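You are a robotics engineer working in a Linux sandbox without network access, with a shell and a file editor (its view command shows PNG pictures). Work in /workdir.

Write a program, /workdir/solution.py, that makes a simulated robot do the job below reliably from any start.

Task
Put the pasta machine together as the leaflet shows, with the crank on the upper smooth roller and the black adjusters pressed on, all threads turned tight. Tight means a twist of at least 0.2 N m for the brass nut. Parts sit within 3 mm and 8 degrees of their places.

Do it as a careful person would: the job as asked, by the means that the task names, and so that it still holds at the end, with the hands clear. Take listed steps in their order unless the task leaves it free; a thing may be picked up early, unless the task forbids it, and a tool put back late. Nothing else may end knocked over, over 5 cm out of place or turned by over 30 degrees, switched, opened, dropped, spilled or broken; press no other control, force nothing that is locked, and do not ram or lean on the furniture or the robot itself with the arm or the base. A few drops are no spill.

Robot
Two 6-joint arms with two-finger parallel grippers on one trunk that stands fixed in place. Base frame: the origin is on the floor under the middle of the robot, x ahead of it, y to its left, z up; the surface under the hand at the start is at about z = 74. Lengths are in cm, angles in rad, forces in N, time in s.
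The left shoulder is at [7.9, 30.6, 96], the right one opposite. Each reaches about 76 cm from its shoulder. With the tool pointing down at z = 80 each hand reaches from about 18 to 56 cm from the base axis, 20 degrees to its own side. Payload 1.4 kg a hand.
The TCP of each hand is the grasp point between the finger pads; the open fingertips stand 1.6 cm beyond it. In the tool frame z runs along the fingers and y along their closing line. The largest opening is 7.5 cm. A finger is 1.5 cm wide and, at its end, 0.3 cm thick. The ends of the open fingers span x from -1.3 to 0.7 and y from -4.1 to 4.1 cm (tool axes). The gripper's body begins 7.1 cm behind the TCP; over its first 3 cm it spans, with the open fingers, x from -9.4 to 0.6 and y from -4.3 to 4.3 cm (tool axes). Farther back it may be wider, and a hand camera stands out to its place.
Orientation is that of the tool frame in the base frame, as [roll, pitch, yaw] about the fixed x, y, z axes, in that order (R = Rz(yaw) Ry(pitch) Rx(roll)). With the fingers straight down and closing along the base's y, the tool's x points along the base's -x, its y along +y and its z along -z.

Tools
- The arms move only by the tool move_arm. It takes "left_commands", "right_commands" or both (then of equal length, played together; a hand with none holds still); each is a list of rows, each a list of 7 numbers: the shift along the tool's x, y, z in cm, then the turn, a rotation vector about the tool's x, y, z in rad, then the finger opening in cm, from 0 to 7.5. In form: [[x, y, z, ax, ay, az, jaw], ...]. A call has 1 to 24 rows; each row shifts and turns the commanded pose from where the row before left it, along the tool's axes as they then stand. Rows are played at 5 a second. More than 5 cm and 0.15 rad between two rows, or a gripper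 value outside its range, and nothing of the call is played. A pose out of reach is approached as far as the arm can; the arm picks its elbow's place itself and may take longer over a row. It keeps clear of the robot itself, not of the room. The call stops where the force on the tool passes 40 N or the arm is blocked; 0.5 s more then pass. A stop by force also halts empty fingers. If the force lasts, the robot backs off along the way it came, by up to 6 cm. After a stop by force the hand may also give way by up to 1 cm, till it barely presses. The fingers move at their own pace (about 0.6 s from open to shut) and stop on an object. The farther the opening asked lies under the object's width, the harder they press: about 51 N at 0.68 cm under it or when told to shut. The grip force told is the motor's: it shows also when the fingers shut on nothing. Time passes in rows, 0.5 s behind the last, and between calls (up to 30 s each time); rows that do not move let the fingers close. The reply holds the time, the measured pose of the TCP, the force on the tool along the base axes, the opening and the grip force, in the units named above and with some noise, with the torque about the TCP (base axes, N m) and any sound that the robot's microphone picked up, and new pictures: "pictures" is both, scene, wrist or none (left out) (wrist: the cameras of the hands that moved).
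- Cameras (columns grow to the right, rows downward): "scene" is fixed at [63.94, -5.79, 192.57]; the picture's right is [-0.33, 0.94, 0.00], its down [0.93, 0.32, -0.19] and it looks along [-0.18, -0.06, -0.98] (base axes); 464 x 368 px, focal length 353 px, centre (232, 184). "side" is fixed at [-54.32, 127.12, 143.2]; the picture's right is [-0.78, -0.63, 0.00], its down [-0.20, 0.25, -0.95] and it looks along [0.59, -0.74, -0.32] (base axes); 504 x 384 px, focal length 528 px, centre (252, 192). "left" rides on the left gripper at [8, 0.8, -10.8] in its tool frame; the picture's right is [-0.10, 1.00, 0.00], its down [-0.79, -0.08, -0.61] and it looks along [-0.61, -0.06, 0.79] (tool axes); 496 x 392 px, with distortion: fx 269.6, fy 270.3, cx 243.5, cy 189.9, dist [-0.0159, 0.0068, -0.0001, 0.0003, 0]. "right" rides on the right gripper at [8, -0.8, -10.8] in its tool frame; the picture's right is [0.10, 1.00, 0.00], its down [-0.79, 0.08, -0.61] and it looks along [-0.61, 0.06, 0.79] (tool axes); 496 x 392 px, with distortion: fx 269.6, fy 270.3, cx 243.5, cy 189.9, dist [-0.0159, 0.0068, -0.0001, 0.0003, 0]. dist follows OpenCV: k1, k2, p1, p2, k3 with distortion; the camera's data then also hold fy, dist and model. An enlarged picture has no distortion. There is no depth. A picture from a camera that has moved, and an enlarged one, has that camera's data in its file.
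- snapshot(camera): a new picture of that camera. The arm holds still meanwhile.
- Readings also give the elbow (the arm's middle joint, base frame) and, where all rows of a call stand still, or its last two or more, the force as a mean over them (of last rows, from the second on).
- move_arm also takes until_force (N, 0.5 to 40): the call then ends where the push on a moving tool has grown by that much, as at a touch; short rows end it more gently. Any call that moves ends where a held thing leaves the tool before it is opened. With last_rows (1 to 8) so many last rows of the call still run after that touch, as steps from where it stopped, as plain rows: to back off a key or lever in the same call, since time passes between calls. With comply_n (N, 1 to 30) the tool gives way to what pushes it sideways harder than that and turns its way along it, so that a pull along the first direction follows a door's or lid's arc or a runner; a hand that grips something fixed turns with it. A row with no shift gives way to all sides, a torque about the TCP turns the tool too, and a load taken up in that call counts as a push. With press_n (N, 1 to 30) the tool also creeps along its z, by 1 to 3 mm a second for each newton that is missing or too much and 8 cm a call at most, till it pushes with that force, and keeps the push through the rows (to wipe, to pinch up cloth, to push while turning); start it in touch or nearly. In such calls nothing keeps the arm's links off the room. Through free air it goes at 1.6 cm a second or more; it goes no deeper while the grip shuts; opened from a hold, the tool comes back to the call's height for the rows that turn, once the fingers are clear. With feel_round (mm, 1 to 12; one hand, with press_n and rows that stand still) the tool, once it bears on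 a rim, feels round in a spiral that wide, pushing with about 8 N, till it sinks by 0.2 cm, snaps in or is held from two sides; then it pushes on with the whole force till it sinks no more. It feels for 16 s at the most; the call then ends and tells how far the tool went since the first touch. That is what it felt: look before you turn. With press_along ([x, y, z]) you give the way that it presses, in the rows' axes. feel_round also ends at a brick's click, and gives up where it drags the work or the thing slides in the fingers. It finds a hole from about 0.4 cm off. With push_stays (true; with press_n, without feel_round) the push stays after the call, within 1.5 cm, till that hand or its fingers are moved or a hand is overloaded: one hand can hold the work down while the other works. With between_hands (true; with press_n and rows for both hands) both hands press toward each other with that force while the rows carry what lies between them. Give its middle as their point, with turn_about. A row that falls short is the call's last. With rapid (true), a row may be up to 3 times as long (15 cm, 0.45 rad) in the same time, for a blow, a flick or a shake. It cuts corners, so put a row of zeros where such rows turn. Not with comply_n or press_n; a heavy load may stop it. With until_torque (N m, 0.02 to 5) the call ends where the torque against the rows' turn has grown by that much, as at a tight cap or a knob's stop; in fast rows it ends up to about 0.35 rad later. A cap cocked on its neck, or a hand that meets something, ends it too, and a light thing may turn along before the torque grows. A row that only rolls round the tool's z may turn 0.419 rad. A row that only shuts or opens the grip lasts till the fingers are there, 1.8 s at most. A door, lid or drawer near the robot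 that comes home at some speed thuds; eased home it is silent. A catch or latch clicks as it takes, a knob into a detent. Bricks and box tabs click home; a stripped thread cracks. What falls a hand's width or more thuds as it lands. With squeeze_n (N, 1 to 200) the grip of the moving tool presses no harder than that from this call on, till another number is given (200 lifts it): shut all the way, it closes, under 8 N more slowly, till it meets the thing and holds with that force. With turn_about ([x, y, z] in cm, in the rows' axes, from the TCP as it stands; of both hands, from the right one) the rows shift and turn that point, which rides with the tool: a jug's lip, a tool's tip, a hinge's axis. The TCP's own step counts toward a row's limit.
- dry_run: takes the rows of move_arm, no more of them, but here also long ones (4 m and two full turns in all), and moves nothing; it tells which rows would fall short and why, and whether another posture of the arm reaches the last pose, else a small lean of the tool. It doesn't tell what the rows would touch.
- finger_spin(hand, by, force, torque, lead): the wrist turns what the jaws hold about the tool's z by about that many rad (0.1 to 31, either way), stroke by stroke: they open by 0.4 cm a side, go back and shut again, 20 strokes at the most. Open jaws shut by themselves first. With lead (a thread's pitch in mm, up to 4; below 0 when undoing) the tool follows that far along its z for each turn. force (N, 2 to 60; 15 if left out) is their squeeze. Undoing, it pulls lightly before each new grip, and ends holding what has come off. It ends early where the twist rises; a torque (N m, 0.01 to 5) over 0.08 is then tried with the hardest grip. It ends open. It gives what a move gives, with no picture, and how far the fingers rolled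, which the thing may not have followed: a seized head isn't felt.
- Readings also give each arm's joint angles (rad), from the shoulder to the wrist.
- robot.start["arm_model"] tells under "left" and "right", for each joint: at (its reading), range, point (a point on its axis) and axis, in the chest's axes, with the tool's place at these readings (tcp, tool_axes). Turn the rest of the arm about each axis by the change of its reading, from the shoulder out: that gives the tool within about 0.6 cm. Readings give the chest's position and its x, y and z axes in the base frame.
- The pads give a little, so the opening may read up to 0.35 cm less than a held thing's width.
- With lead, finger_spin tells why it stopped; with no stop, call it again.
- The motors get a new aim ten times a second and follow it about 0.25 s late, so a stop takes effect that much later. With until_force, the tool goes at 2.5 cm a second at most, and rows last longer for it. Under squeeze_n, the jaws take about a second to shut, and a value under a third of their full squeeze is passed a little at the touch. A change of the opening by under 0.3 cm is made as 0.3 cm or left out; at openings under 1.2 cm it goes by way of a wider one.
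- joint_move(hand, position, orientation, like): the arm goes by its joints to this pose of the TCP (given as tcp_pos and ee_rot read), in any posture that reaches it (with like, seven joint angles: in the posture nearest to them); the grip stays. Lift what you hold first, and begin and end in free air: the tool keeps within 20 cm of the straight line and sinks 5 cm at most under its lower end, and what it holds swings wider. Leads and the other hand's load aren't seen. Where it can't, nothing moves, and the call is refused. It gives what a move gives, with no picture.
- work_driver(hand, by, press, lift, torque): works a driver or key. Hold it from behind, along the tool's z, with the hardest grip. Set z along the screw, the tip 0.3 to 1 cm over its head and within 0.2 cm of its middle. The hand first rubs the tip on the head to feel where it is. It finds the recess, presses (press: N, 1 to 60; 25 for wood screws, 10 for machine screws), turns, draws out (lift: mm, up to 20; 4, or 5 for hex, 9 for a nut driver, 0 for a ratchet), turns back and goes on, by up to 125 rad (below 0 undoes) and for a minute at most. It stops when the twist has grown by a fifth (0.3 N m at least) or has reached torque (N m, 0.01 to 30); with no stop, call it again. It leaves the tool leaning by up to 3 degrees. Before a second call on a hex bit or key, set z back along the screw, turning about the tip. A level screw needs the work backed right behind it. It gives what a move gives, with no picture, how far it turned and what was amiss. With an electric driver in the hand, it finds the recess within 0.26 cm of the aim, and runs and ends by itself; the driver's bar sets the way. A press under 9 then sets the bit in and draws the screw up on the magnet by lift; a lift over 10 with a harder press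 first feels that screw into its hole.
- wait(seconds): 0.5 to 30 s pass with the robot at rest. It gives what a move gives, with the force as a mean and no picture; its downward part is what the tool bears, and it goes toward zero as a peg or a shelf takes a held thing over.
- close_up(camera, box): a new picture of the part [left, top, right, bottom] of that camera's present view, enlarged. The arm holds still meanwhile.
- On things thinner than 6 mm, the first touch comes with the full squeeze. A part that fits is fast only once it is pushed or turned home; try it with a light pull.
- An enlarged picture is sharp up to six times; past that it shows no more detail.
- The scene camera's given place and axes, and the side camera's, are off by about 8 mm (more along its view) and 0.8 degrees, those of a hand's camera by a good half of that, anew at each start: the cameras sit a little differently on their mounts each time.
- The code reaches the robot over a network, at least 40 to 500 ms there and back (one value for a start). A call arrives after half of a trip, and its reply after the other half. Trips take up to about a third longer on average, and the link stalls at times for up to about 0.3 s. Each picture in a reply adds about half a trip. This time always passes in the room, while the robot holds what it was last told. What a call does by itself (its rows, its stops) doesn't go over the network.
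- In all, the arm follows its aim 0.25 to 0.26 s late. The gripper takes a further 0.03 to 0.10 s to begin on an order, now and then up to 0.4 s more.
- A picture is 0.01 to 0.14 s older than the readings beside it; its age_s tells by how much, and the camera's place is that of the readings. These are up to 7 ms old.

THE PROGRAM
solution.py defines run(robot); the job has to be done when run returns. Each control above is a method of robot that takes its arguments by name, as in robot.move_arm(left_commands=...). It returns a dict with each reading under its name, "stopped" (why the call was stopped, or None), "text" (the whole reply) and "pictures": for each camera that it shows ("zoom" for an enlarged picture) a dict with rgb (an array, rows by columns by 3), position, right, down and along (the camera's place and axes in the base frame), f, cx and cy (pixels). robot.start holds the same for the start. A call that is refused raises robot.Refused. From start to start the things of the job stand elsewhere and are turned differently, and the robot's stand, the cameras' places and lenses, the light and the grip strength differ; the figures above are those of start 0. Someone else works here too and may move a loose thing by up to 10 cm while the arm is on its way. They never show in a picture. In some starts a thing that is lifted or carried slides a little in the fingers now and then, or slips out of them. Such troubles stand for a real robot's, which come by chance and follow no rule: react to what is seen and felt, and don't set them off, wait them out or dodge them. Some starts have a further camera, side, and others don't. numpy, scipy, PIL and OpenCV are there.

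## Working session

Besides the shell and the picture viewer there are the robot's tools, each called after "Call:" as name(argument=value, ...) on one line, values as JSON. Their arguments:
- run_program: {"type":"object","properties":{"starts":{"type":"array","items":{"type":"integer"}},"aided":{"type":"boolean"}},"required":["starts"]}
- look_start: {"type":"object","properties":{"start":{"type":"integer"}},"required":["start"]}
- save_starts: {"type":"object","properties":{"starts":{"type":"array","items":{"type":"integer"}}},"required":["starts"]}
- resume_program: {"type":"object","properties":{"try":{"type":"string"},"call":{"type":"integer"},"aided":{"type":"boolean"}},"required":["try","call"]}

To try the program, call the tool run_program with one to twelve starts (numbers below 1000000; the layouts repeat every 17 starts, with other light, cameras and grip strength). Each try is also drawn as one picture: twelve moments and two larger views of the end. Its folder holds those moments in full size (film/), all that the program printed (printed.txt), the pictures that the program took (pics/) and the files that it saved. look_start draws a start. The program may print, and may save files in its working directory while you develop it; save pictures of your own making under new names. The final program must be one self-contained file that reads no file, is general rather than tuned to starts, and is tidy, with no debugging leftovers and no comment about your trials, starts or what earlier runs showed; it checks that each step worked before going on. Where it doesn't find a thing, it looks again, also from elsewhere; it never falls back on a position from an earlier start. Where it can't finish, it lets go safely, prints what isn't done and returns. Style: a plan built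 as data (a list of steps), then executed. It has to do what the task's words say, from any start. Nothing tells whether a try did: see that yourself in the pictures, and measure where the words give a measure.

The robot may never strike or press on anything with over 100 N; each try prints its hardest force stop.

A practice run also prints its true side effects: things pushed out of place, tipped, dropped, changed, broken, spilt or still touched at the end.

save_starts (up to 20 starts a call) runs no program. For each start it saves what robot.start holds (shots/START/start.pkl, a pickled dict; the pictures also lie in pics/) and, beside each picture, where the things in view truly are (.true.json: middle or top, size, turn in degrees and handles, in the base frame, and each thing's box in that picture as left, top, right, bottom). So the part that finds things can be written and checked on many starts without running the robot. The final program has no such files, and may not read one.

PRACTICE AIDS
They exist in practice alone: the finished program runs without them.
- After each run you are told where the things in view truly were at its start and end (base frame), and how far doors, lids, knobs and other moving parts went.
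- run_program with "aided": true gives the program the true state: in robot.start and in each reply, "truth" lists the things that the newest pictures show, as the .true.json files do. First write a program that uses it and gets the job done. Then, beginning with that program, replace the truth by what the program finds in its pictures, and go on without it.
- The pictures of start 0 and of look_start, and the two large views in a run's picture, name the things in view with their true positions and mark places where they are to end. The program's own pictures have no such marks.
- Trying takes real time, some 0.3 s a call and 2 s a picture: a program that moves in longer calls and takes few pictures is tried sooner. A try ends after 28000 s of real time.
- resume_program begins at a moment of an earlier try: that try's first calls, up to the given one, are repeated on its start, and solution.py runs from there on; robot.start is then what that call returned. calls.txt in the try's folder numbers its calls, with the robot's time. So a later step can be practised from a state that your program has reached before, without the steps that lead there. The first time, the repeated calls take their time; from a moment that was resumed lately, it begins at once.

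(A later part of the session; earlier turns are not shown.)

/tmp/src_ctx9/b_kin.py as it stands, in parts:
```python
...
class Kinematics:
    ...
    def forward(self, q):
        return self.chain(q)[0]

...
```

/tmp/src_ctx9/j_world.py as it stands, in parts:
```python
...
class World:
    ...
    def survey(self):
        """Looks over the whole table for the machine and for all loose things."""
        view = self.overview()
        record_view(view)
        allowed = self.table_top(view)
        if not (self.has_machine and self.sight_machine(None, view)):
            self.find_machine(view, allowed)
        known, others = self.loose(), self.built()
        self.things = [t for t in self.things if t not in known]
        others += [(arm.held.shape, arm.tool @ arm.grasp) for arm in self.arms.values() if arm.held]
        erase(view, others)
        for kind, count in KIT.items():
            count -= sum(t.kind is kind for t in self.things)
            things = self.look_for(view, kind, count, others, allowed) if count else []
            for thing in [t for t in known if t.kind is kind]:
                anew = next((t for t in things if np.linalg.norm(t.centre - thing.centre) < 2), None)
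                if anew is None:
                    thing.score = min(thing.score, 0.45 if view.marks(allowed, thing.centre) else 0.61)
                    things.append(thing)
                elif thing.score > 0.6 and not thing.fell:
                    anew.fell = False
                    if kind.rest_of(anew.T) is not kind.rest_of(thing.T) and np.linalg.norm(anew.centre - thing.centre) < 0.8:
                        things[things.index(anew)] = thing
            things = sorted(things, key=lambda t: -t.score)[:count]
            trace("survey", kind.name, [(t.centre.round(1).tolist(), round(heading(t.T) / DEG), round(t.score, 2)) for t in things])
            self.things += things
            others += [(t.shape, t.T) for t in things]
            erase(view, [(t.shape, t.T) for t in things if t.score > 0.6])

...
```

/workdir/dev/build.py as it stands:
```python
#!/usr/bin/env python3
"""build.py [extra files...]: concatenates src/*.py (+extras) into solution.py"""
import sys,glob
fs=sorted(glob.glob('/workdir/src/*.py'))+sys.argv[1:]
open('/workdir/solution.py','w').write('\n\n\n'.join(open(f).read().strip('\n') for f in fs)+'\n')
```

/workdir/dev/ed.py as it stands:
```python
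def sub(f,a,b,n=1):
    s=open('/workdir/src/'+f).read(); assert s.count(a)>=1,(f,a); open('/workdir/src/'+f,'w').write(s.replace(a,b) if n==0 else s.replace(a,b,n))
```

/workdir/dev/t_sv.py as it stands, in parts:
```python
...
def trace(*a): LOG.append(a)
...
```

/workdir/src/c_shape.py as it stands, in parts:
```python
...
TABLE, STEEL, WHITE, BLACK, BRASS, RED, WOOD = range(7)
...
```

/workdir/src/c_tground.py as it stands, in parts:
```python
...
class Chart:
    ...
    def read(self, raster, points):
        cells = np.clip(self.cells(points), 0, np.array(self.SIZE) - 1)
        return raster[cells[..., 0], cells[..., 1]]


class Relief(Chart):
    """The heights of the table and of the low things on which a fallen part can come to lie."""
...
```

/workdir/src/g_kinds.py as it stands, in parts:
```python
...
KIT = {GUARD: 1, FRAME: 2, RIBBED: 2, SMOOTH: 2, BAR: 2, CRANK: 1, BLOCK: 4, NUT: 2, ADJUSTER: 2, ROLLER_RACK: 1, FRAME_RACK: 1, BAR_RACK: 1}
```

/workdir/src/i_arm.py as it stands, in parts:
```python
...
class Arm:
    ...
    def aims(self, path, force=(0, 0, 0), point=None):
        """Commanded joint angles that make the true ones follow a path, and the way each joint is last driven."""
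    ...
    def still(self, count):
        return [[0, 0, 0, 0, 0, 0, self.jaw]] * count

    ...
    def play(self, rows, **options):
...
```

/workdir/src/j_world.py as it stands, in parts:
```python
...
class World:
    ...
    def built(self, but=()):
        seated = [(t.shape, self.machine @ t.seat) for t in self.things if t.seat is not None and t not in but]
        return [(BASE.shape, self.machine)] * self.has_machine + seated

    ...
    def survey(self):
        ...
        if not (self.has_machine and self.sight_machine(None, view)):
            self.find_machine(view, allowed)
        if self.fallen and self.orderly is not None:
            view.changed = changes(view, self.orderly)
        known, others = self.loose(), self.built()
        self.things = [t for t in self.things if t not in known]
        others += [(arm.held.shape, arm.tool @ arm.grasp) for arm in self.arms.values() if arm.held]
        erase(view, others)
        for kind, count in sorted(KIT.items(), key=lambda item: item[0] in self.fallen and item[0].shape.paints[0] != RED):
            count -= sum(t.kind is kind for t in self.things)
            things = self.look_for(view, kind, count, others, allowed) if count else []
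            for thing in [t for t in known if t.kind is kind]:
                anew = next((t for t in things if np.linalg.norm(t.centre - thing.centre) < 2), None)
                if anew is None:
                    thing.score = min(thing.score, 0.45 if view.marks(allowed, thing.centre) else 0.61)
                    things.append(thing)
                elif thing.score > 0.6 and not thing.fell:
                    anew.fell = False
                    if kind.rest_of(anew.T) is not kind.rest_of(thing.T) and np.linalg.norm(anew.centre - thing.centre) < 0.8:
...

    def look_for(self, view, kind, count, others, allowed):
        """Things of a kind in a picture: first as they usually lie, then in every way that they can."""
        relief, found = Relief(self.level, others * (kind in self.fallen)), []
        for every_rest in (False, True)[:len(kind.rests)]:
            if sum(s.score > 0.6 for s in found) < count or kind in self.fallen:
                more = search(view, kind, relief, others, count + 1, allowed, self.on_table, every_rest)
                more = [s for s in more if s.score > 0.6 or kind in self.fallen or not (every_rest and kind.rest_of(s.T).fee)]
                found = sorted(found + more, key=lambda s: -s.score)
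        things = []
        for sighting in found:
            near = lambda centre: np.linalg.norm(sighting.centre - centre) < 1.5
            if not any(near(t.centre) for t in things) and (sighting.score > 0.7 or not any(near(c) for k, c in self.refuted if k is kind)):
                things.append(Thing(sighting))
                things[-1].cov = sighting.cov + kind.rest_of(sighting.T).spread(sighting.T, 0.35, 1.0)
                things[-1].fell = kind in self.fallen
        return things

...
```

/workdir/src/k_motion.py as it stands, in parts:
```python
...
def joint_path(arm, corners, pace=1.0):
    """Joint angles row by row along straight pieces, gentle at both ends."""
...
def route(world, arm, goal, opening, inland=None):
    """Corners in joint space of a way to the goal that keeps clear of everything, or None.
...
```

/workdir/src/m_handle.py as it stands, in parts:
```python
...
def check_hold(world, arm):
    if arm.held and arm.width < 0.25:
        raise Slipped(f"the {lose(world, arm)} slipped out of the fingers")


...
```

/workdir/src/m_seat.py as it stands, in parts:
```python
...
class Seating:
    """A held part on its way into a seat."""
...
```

```bash
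cd /workdir/dev; python3 - <<'E'
from ed import sub
sub('j_world.py','for kind, count in sorted(KIT.items(), key=lambda item: item[0] in self.fallen and item[0].shape.paints[0] != RED):','for kind, count in KIT.items():')
sub('j_world.py','things = self.look_for(view, kind, count, others, allowed) if count else []',
 'beneath = self.built() + [(t.shape, t.T) for t in known if t.kind is not kind or not t.fell and t.shape.radius > 3]\n            things = self.look_for(view, kind, count, others, allowed, beneath) if count else []')
sub('j_world.py','''    def look_for(self, view, kind, count, others, allowed):
        """Things of a kind in a picture: first as they usually lie, then in every way that they can."""
        relief, found = Relief(self.level, others * (kind in self.fallen)), []
        for every_rest in (False, True)[:len(kind.rests)]:
            if sum(s.score > 0.6 for s in found) < count or kind in self.fallen:
''','''    def look_for(self, view, kind, count, others, allowed, beneath):
        """Things of a kind in a picture: first as they usually lie, then in every way that they can, fallen ones on other things too."""
        found = []
        for every_rest in (False, True)[:len(kind.rests) + (kind in self.fallen)]:
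            if sum(s.score > 0.6 for s in found) < count or kind in self.fallen:
                relief = Relief(self.level, beneath * (every_rest and kind in self.fallen))
''')
sub('j_world.py',"beneath = self.built() + [(t.shape, t.T) for t in known if t.kind is not kind or not t.fell and t.shape.radius > 3]","beneath = self.built() + [(t.shape, t.T) for t in known if t.kind is not kind]")
E
cat > drops.py <<'E'
DROPS = {'side frame': 3}
LAST = 'fit the side frame at the guard end'
_rng = np.random.default_rng()
_left = {}
_go_along = go_along
def go_along(world, arm, corners, rest=1):
    name = arm.held.kind.name if arm.held else None
    if name and corners is not None and _left.setdefault(name, DROPS.get(name, 0)) > 0 and not arm.gripped.poor and _FINAL[0]:
        _left[name] -= 1
        path = joint_path(arm, corners); k = int(_rng.integers(2, len(path) + 1))
        rows = arm.rows(arm.aims(path[:k + 1])[0]) + arm.still(1)
        rows = [r[:6] + [arm.width + 1.0 if i >= len(rows) - 3 else r[6]] for i, r in enumerate(rows)]
        trace('DROP', name, k, len(path))
        arm.play(rows + [[0] * 6 + [arm.width + 1.0]] * 2); arm.play(arm.still(5)); arm.robot.wait(seconds=1.0)
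        check_hold(world, arm)
        trace('NOT DROPPED')
        corners = route(world, arm, arm.kin.forward(corners[-1]), arm.width)
    _go_along(world, arm, corners, rest)
_FINAL = [False]
_approach = Seating.approach
def _app(self):
    _FINAL[0] = True
    try: _approach(self)
    finally: _FINAL[0] = False
Seating.approach = _app
MOST_SETBACKS = 9
_make_plan = make_plan
def make_plan():
    plan = _make_plan()
    return plan[:1 + [s.goal for s in plan].index(LAST)]
E
cd ..; python3 dev/build.py dev/trace.py dev/drops.py; cd dev; N=3 python3 t_plan.py 2; cat t_sv.py
```

```text
2 berth[43.0, 0.0] | R33 R50 L22 8s
from lib import *
cv2.setNumThreads(1)
LOG=[]
def trace(*a): LOG.append(a)
def replay(run,k=0):
    """re-runs the k-th survey of a run from the first checkpoint's world"""
    f=sorted(glob.glob(f'/workdir/runs/{run}/state_*.pkl'),key=lambda f:int(f.split('_')[-1][:-4]))[0]
    w=restore(None,f); v=loadview(views(run)[k]); w.overview=lambda: v; w.things=[]; w.outline=None; w.has_machine=False; w.calibration=Calibration(74.); w.refuted=[]; w.fallen=set()
    for a in w.arms.values(): a.calibration=w.calibration
    w.survey(); return w,v
def report(w,s):
    tr=truth(s); line='%d'%s
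    for k,n in KIT.items():
        f=w.loose(k); line+=' |'+k.name.split()[-1][:3]+(' MISS' if len(f)<n else '')
        for x in f:
            c=[t for t in tr if k.name in t['name']]; line+=' %02d'%(100*x.score)
            if c and k is not NUT:
                t=min(c,key=lambda t:np.linalg.norm(t['centre']-x.centre)); e=np.linalg.norm(t['centre']-x.centre); a=wrap((heading(x.T)-t['yaw']*DEG)*2*math.pi/k.rests[0].turns)*k.rests[0].turns/2/math.pi/DEG
                if (e>2.5 or abs(a)>6): line+='(%.1f,%.0f)'%(e,a)
    return line
if len(sys.argv)>1:
    for r in sys.argv[1:]:
        t0=time.time(); w,v=replay(r); print(report(w,int(r.split('start')[1])),'%.0fs'%(time.time()-t0))
```

```bash
cd /workdir/dev; python3 - <<'E'
s=open('drops.py').read()
s=s.replace("_left.setdefault(name, DROPS.get(name, 0)) > 0 and not arm.gripped.poor and _FINAL[0]","_FINAL[0] and _left.setdefault(_FINAL[0], DROPS.get(name, 0)) > 0").replace("_left[name] -= 1","_left[_FINAL[0]] -= 1").replace("_FINAL[0] = True","_FINAL[0] = self.seat.name").replace("'side frame': 3","'side frame': 2")
open('drops.py','w').write(s)
E
cd ..; python3 dev/build.py dev/trace.py dev/drops.py
```

```text
(no output)
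```

Call:
run_program(starts=[70,71,72,73,74,75])

```text
start 70: the program ran to its end; ended at 1260 s after 572 calls; force stops 0; side effects: pm frame1 was dropped, not set down; pm frame0 was dropped, not set down; picture: runs/045_start70/film.png
truly, at the start (base frame, cm): machine base middle [45.5, 2.8, 80.6], turned -90.0 degrees; smooth roller middle [35.2, 31.5, 76.6], turned -90.0 degrees; ribbed roller middle [41.7, 31.5, 76.6], turned -90.0 degrees; smooth roller middle [48.2, 31.5, 76.6], turned -90.0 degrees; ribbed roller middle [28.7, 31.5, 76.6], turned -90.0 degrees; slide block middle [33.7, 13.7, 75.0], turned -24.0 degrees; slide block middle [27.6, 16.7, 75.0], turned 135.0 degrees; side frame middle [58.3, -24.1, 79.9], turned -115.0 degrees; top bar middle [29.6, -15.5, 75.1], turned -116.0 degrees; slide block middle [32.9, 7.6, 75.0], turned 166.0 degrees; slide block middle [41.1, -12.7, 75.0], turned -22.0 degrees; side frame middle [55.3, -30.5, 79.9], turned -115.0 degrees; top bar middle [38.1, -38.4, 75.1], turned -19.0 degrees; gear guard middle [58.0, 26.8, 79.4], turned -10.0 degrees; crank handle middle [29.5, -2.8, 75.0], turned -91.0 degrees; brass nut middle [58.1, 4.0, 74.9], turned 162.0 degrees
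truly, at the end (base frame, cm): machine base middle [44.1, 2.7, 80.6], turned -94.0 degrees; smooth roller middle [35.2, 31.4, 76.6], turned -90.0 degrees; ribbed roller middle [41.8, 31.6, 76.6], turned -91.0 degrees; smooth roller middle [48.4, 31.5, 76.6], turned -90.0 degrees; ribbed roller middle [28.8, 31.5, 76.6], turned -90.0 degrees; slide block middle [33.7, 13.7, 75.0], turned -24.0 degrees; slide block middle [27.6, 16.7, 75.0], turned 135.0 degrees; side frame middle [44.5, 9.2, 80.3], turned 86.0 degrees; top bar middle [29.6, -15.5, 75.1], turned -116.0 degrees; slide block middle [32.9, 7.6, 75.0], turned 166.0 degrees; slide block middle [41.1, -12.7, 75.0], turned -22.0 degrees; side frame middle [43.3, -7.3, 80.3], turned -94.0 degrees; top bar middle [38.1, -38.4, 75.1], turned -19.0 degrees; gear guard middle [58.1, 26.8, 79.4], turned -9.0 degrees; crank handle middle [29.5, -2.8, 75.0], turned -91.0 degrees; brass nut middle [58.2, 5.8, 74.9], turned 166.0 degrees
the side frame at the crank end has left the fingers
fit the side frame at the crank end: the side frame at the crank end is not in its place
the side frame at the crank end has left the fingers
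fit the side frame at the crank end: the side frame at the crank end is not in its place
fit the side frame at the crank end: the side frame slipped out of the fingers
fit the side frame at the crank end: the fingers missed the side frame
the side frame at the guard end has left the fingers
fit the side frame at the guard end: the side frame at the guard end is not in its place
the side frame at the guard end has left the fingers
fit the side frame at the guard end: the side frame at the guard end is not in its place
fit the side frame at the guard end: the left arm finds no free way
fit the side frame at the guard end: the left arm finds no free way
the pasta machine is put together

start 71: the program ran to its end; ended at 533 s after 376 calls; force stops 0; side effects: none; picture: runs/045_start71/film.png
truly, at the start (base frame, cm): machine base middle [57.3, 5.9, 80.6], turned -92.0 degrees; smooth roller middle [44.0, 38.6, 76.6], turned -85.0 degrees; ribbed roller middle [50.5, 39.1, 76.6], turned -85.0 degrees; smooth roller middle [63.4, 46.7, 75.5], turned 43.0 degrees; ribbed roller middle [37.5, 38.0, 76.6], turned -85.0 degrees; slide block middle [40.6, 24.5, 75.0], turned -6.0 degrees; slide block middle [45.8, 10.5, 75.0], turned -22.0 degrees; side frame middle [60.2, -20.1, 79.9], turned -93.0 degrees; top bar middle [43.3, -20.8, 76.3], turned -88.0 degrees; slide block middle [44.4, -9.0, 75.0], turned 2.0 degrees; slide block middle [44.4, 19.4, 75.0], turned -94.0 degrees; side frame middle [59.9, -27.0, 79.9], turned -93.0 degrees; top bar middle [41.9, -26.8, 76.3], turned -103.0 degrees; gear guard middle [66.6, 26.5, 79.4], turned 119.0 degrees; crank handle middle [40.8, 1.5, 75.0], turned -90.0 degrees; brass nut middle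 [56.2, -12.5, 74.9], turned -134.0 degrees
truly, at the end (base frame, cm): machine base middle [44.2, 1.7, 80.6], turned -93.0 degrees; smooth roller middle [44.0, 38.6, 76.6], turned -85.0 degrees; ribbed roller middle [50.5, 39.1, 76.6], turned -85.0 degrees; smooth roller middle [63.4, 46.7, 75.5], turned 43.0 degrees; ribbed roller middle [37.5, 38.0, 76.6], turned -85.0 degrees; slide block middle [40.6, 24.5, 75.0], turned -6.0 degrees; slide block middle [48.2, 24.8, 75.0], turned 29.0 degrees; side frame middle [60.2, -19.9, 79.9], turned -93.0 degrees; top bar middle [43.3, -20.8, 76.3], turned -88.0 degrees; slide block middle [44.1, -40.9, 75.0], turned -121.0 degrees; slide block middle [44.4, 19.4, 75.0], turned -94.0 degrees; side frame middle [59.1, -26.9, 79.9], turned -93.0 degrees; top bar middle [41.9, -26.8, 76.3], turned -103.0 degrees; gear guard middle [66.6, 26.5, 79.4], turned 119.0 degrees; crank handle middle [52.7, -39.6, 75.0], turned 178.0 degrees; brass nut middle [56.2, -12.5, 74.9], turned -134.0 degrees
bring the base within reach: the crank is not where it was
the side frame at the crank end has left the fingers
fit the side frame at the crank end: the side frame slipped out of the fingers
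fit the side frame at the crank end: operands could not be broadcast together with shapes (296,374,3) (298,376
fit the side frame at the crank end: operands could not be broadcast together with shapes (296,374,3) (298,376
fit the side frame at the crank end: operands could not be broadcast together with shapes (296,374,3) (298,376
fit the side frame at the crank end: operands could not be broadcast together with shapes (296,374,3) (298,376
fit the side frame at the crank end: operands could not be broadcast together with shapes (296,374,3) (298,376
fit the side frame at the crank end: operands could not be broadcast together with shapes (296,374,3) (298,376
fit the side frame at the crank end: operands could not be broadcast together with shapes (296,374,3) (298,376
fit the side frame at the crank end: operands could not be broadcast together with shapes (296,374,3) (298,376
not done: fit the side frame at the crank end; fit the side frame at the guard end

start 72: the program ran to its end; ended at 433 s after 314 calls; force stops 0; side effects: none; picture: runs/045_start72/film.png
truly, at the start (base frame, cm): machine base middle [45.9, 8.5, 80.6], turned -90.0 degrees; smooth roller middle [38.0, 37.9, 76.6], turned -94.0 degrees; ribbed roller middle [63.4, 20.7, 75.3], turned -91.0 degrees; smooth roller middle [54.6, 40.0, 75.5], turned -113.0 degrees; ribbed roller middle [31.6, 38.3, 76.6], turned -94.0 degrees; slide block middle [45.7, 25.0, 75.0], turned -81.0 degrees; slide block middle [34.6, 16.6, 75.0], turned 17.0 degrees; side frame middle [61.1, -19.9, 79.9], turned -94.0 degrees; top bar middle [38.3, -37.2, 75.1], turned 103.0 degrees; slide block middle [25.4, 17.3, 75.0], turned 92.0 degrees; slide block middle [56.9, 19.3, 75.0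], turned 120.0 degrees; side frame middle [60.6, -26.9, 79.9], turned -94.0 degrees; top bar middle [24.4, -30.5, 75.1], turned 2.0 degrees; gear guard middle [60.5, -3.7, 79.4], turned -130.0 degrees; crank handle middle [31.4, 6.2, 75.0], turned -107.0 degrees; brass nut middle [46.0, -14.6, 74.9], turned -11.0 degrees
truly, at the end (base frame, cm): machine base middle [37.8, 8.0, 80.6], turned -92.0 degrees; smooth roller middle [38.0, 37.9, 76.6], turned -94.0 degrees; ribbed roller middle [63.4, 20.7, 75.3], turned -91.0 degrees; smooth roller middle [54.6, 40.0, 75.5], turned -113.0 degrees; ribbed roller middle [31.6, 38.3, 76.6], turned -94.0 degrees; slide block middle [45.7, 25.0, 75.0], turned -81.0 degrees; slide block middle [56.1, 28.2, 75.0], turned 90.0 degrees; side frame middle [45.4, -0.6, 76.3], turned 8.0 degrees; top bar middle [38.3, -37.2, 75.1], turned 103.0 degrees; slide block middle [25.4, 17.3, 75.0], turned 92.0 degrees; slide block middle [56.9, 19.3, 75.0], turned 120.0 degrees; side frame middle [60.6, -26.9, 79.9], turned -94.0 degrees; top bar middle [24.4, -30.5, 75.1], turned 2.0 degrees; gear guard middle [50.1, -38.9, 79.4], turned 150.0 degrees; crank handle middle [44.1, -25.7, 75.0], turned -151.0 degrees; brass nut middle [46.0, -14.6, 74.9], turned -11.0 degrees
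the side frame at the crank end has left the fingers
fit the side frame at the crank end: the side frame slipped out of the fingers
fit the side frame at the crank end: operands could not be broadcast together with shapes (284,358,3) (281,354
fit the side frame at the crank end: operands could not be broadcast together with shapes (284,358,3) (281,354
fit the side frame at the crank end: operands could not be broadcast together with shapes (284,358,3) (281,354
fit the side frame at the crank end: operands could not be broadcast together with shapes (284,358,3) (281,354
fit the side frame at the crank end: operands could not be broadcast together with shapes (284,358,3) (281,354
fit the side frame at the crank end: operands could not be broadcast together with shapes (284,358,3) (281,354
fit the side frame at the crank end: operands could not be broadcast together with shapes (284,358,3) (281,354
fit the side frame at the crank end: operands could not be broadcast together with shapes (284,358,3) (281,354
not done: fit the side frame at the crank end; fit the side frame at the guard end

start 73: the program ran to its end; ended at 1510 s after 729 calls; force stops 0; side effects: none; picture: runs/045_start73/film.png
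truly, at the start (base frame, cm): machine base middle [51.3, -1.9, 80.6], turned -90.0 degrees; smooth roller middle [39.1, 23.7, 76.6], turned -94.0 degrees; ribbed roller middle [45.6, 23.3, 76.6], turned -94.0 degrees; smooth roller middle [56.6, 30.7, 75.3], turned 98.0 degrees; ribbed roller middle [32.6, 24.1, 76.6], turned -94.0 degrees; slide block middle [33.7, -17.5, 75.0], turned -127.0 degrees; slide block middle [53.1, -18.8, 75.0], turned 60.0 degrees; side frame middle [57.5, -27.8, 79.9], turned -80.0 degrees; top bar middle [40.4, -24.4, 76.3], turned 61.0 degrees; slide block middle [59.8, 14.3, 75.0], turned -68.0 degrees; slide block middle [65.5, 7.9, 75.0], turned -143.0 degrees; side frame middle [58.7, -34.7, 79.9], turned -80.0 degrees; top bar middle [37.9, -30.8, 76.3], turned -124.0 degrees; gear guard middle [63.5, -3.4, 79.4], turned 166.0 degrees; crank handle middle [37.2, -9.9, 75.0], turned -83.0 degrees; brass nut middle [39.5, 5.9, 74.9], turned -13.0 degrees
truly, at the end (base frame, cm): machine base middle [40.9, -1.6, 80.6], turned -90.0 degrees; smooth roller middle [39.1, 23.7, 76.6], turned -94.0 degrees; ribbed roller middle [45.6, 23.3, 76.6], turned -94.0 degrees; smooth roller middle [56.6, 30.7, 75.3], turned 98.0 degrees; ribbed roller middle [32.6, 24.1, 76.6], turned -94.0 degrees; slide block middle [33.7, -17.5, 75.0], turned -127.0 degrees; slide block middle [53.1, -18.8, 75.0], turned 60.0 degrees; side frame middle [40.9, -11.7, 80.3], turned 90.0 degrees; top bar middle [40.4, -24.4, 76.3], turned 61.0 degrees; slide block middle [59.8, 14.3, 75.0], turned -68.0 degrees; slide block middle [65.5, 7.9, 75.0], turned -143.0 degrees; side frame middle [40.9, 4.9, 80.3], turned 90.0 degrees; top bar middle [37.9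, -30.8, 76.3], turned -124.0 degrees; gear guard middle [63.5, -3.4, 79.4], turned 166.0 degrees; crank handle middle [39.3, -39.4, 75.0], turned 116.0 degrees; brass nut middle [43.3, 25.1, 75.6], turned 65.0 degrees
bring the base within reach: the brass nut slipped out of the fingers
the side frame at the crank end has left the fingers
fit the side frame at the crank end: the side frame slipped out of the fingers
the side frame at the crank end has left the fingers
fit the side frame at the crank end: the side frame slipped out of the fingers
fit the side frame at the crank end: the side frame slipped out of the fingers
fit the side frame at the guard end: the crank is not where it was
the side frame at the guard end has left the fingers
fit the side frame at the guard end: the side frame slipped out of the fingers
the side frame at the guard end has left the fingers
fit the side frame at the guard end: the side frame slipped out of the fingers
the pasta machine is put together

start 74: the program ran to its end; ended at 956 s after 531 calls; force stops 0; side effects: none; picture: runs/045_start74/film.png
truly, at the start (base frame, cm): machine base middle [51.9, 10.6, 80.6], turned -89.0 degrees; smooth roller middle [37.7, 39.0, 76.6], turned -92.0 degrees; ribbed roller middle [44.2, 38.8, 76.6], turned -92.0 degrees; smooth roller middle [50.7, 38.6, 76.6], turned -92.0 degrees; ribbed roller middle [31.2, 39.2, 76.6], turned -92.0 degrees; slide block middle [34.8, 16.2, 75.0], turned 72.0 degrees; slide block middle [39.8, 12.7, 75.0], turned 12.0 degrees; side frame middle [60.0, -15.5, 79.9], turned -71.0 degrees; top bar middle [59.8, -11.2, 75.1], turned -67.0 degrees; slide block middle [62.8, 35.2, 75.0], turned -25.0 degrees; slide block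 middle [33.9, 8.6, 75.0], turned 105.0 degrees; side frame middle [62.3, -22.1, 79.9], turned -71.0 degrees; top bar middle [52.5, -36.4, 75.1], turned -175.0 degrees; gear guard middle [65.9, 6.8, 79.4], turned 29.0 degrees; crank handle middle [37.2, -6.6, 75.0], turned -87.0 degrees; brass nut middle [47.5, -24.4, 74.9], turned 162.0 degrees
truly, at the end (base frame, cm): machine base middle [44.6, 2.8, 80.6], turned -91.0 degrees; smooth roller middle [37.7, 39.0, 76.6], turned -92.0 degrees; ribbed roller middle [44.2, 38.8, 76.6], turned -92.0 degrees; smooth roller middle [50.7, 38.6, 76.6], turned -92.0 degrees; ribbed roller middle [31.2, 39.2, 76.6], turned -92.0 degrees; slide block middle [34.7, 16.1, 75.0], turned 66.0 degrees; slide block middle [59.1, 43.3, 75.0], turned 90.0 degrees; side frame middle [54.3, -1.2, 75.9], turned 15.0 degrees; top bar middle [59.8, -11.2, 75.1], turned -67.0 degrees; slide block middle [62.8, 35.2, 75.0], turned -25.0 degrees; slide block middle [36.2, 14.7, 75.0], turned -102.0 degrees; side frame middle [45.0, 22.7, 79.1], turned -90.0 degrees; top bar middle [52.5, -36.4, 75.1], turned -175.0 degrees; gear guard middle [65.9, 6.8, 79.4], turned 29.0 degrees; crank handle middle [41.0, -41.6, 75.0], turned 119.0 degrees; brass nut middle [47.5, -24.4, 74.9], turned 162.0 degrees
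the side frame at the crank end has left the fingers
fit the side frame at the crank end: the side frame at the crank end is not in its place
the side frame at the crank end has left the fingers
fit the side frame at the crank end: the side frame at the crank end is not in its place
fit the side frame at the crank end: the fingers missed the side frame
fit the side frame at the crank end: the side frame at the crank end jams
fit the side frame at the crank end: the side frame at the crank end jams
fit the side frame at the crank end: the side frame at the crank end jams
fit the side frame at the crank end: operands could not be broadcast together with shapes (328,414,3) (331,417
fit the side frame at the crank end: operands could not be broadcast together with shapes (328,414,3) (331,417
fit the side frame at the crank end: operands could not be broadcast together with shapes (328,414,3) (331,417
not done: fit the side frame at the crank end; fit the side frame at the guard end

start 75: the program ran to its end; ended at 430 s after 300 calls; force stops 0; side effects: none; picture: runs/045_start75/film.png
truly, at the start (base frame, cm): machine base middle [51.4, -0.6, 80.6], turned -91.0 degrees; smooth roller middle [39.2, 27.6, 76.6], turned -85.0 degrees; ribbed roller middle [62.8, 29.9, 75.3], turned 67.0 degrees; smooth roller middle [52.1, 28.7, 76.6], turned -85.0 degrees; ribbed roller middle [32.7, 27.1, 76.6], turned -85.0 degrees; slide block middle [37.8, 13.6, 75.0], turned 168.0 degrees; slide block middle [62.1, -13.2, 75.0], turned 137.0 degrees; side frame middle [54.7, -26.5, 79.9], turned -85.0 degrees; top bar middle [36.3, -29.3, 76.3], turned -102.0 degrees; slide block middle [63.1, -19.2, 75.0], turned -84.0 degrees; slide block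 middle [65.8, 7.1, 75.0], turned 147.0 degrees; side frame middle [55.3, -33.5, 79.9], turned -85.0 degrees; top bar middle [28.9, -38.3, 75.1], turned 24.0 degrees; gear guard middle [68.4, -0.7, 79.4], turned 59.0 degrees; crank handle middle [36.4, 1.4, 75.0], turned -84.0 degrees; brass nut middle [36.5, -12.7, 74.9], turned 16.0 degrees
truly, at the end (base frame, cm): machine base middle [41.9, -0.6, 80.6], turned -84.0 degrees; smooth roller middle [39.2, 27.6, 76.6], turned -85.0 degrees; ribbed roller middle [62.8, 29.9, 75.3], turned 67.0 degrees; smooth roller middle [52.1, 28.7, 76.6], turned -85.0 degrees; ribbed roller middle [32.7, 27.1, 76.6], turned -85.0 degrees; slide block middle [37.8, 13.6, 75.0], turned 168.0 degrees; slide block middle [62.1, -13.2, 75.0], turned 137.0 degrees; side frame middle [39.6, -21.9, 79.1], turned -34.0 degrees; top bar middle [36.3, -29.3, 76.3], turned -102.0 degrees; slide block middle [63.1, -19.2, 75.0], turned -84.0 degrees; slide block middle [65.8, 7.1, 75.0], turned 147.0 degrees; side frame middle [55.3, -33.5, 79.9], turned -85.0 degrees; top bar middle [28.9, -38.3, 75.1], turned 24.0 degrees; gear guard middle [68.4, -0.7, 79.4], turned 59.0 degrees; crank handle middle [53.4, -47.0, 75.0], turned 180.0 degrees; brass nut middle [51.3, 46.9, 74.9], turned 87.0 degrees
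the side frame at the crank end has left the fingers
fit the side frame at the crank end: the side frame at the crank end is not in its place
fit the side frame at the crank end: operands could not be broadcast together with shapes (264,332,3) (262,330
fit the side frame at the crank end: operands could not be broadcast together with shapes (264,332,3) (262,330
fit the side frame at the crank end: operands could not be broadcast together with shapes (264,332,3) (262,330
fit the side frame at the crank end: operands could not be broadcast together with shapes (264,332,3) (262,330
fit the side frame at the crank end: operands could not be broadcast together with shapes (264,332,3) (262,330
fit the side frame at the crank end: operands could not be broadcast together with shapes (264,332,3) (262,330
fit the side frame at the crank end: operands could not be broadcast together with shapes (264,332,3) (262,330
fit the side frame at the crank end: operands could not be broadcast together with shapes (264,332,3) (262,330
not done: fit the side frame at the crank end; fit the side frame at the guard end
```

```bash
cd /workdir; wc -l src/*.py; grep -n "likeness\|def changes\|changes(" src/*.py; sed -n '/^def likeness/,/^def judge/p' src/f_find.py | head -80
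```

```text
    86 src/a_geom.py
    87 src/b_kin.py
   177 src/c_shape.py
    48 src/c_tground.py
   114 src/d_parts.py
    38 src/d_tool.py
   351 src/e_view.py
   195 src/f_find.py
   115 src/g_kinds.py
   113 src/h_calib.py
   225 src/i_arm.py
   334 src/j_world.py
   211 src/k_motion.py
   187 src/l_plan.py
   148 src/m_handle.py
   345 src/m_seat.py
   112 src/m_thread.py
    73 src/m_tpress.py
   128 src/n_job.py
   100 src/o_run.py
  3187 total
src/f_find.py:53:def likeness(view):
src/f_find.py:57:def changes(view, earlier):
src/f_find.py:58:    """The pixels at which a fixed camera's view differs from an earlier likeness."""
src/f_find.py:59:    difference = likeness(view) - earlier
src/j_world.py:182:            view.changed = changes(view, self.orderly)
src/j_world.py:206:            self.orderly = likeness(view)
def likeness(view):
    return cv2.resize(view.tones, None, fx=0.25, fy=0.25, interpolation=cv2.INTER_AREA)


def changes(view, earlier):
    """The pixels at which a fixed camera's view differs from an earlier likeness."""
    difference = likeness(view) - earlier
    marked = np.linalg.norm(difference - np.median(difference, (0, 1)), axis=2) > 0.13
    return cv2.resize(cv2.dilate(marked.astype(np.uint8), np.ones((5, 5))), tuple(view.size)) > 0


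def paint_match(view, shape, T, shifts=((0, 0),), blockers=None):
    """Share of the shape's spots that show their paint, for each pixel shift."""
    points, paints = apply(T, shape.spots), shape.paints
    weights = 1 / np.sqrt(np.bincount(paints)[paints])
    whole = weights.sum()
    if blockers is not None:
        shown = ~blockers.hidden(view.T[:3, 3], points) & view.inside(view.project(points), 0)
        points, paints, weights = points[shown], paints[shown], weights[shown]
    x, y = np.moveaxis(np.clip(np.round(view.project(points)[:, None] + shifts), 0, view.size - 1).astype(int), 2, 0)
    return weights @ view.paints[paints[:, None], y, x] / 255 / max(weights.sum(), 0.5 * whole)


class Sighting:
    """A pose at which a picture seems to show a thing of some kind."""

    def __init__(self, kind, T, cov, score, paint=1.0):
        self.kind, self.T, self.cov, self.score, self.paint = kind, T, cov, score, paint
        self.centre = apply(T, kind.shape.centre)


def reversed_pose(T, centre):
    return nudge(T, np.array([0, 0, 0, 0, 0, math.pi]), centre)


def locate(view, shape, T, cov, centre, others, widely=True):
    """The best fit of one shape among others that may hide it, given a prior round T."""
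    hiding, bodies = [Body(s, P, matched=False) for s, P in others], []
    for start in [T] + (scatter(view, shape, T, cov, centre, others) if widely else []):
        body = Body(shape, Unknown(T, cov, centre))
        body.where.T = start
        fit([(view, None)], [body] + hiding, (9, 6, 4, 3, 2) if start is T else (5, 4, 3, 2))
        bodies.append(body)
    return max(bodies, key=lambda body: body.support - 0.003 * body.where.strain)


def judge(view, kind, T, cov, others, widely=False):
```

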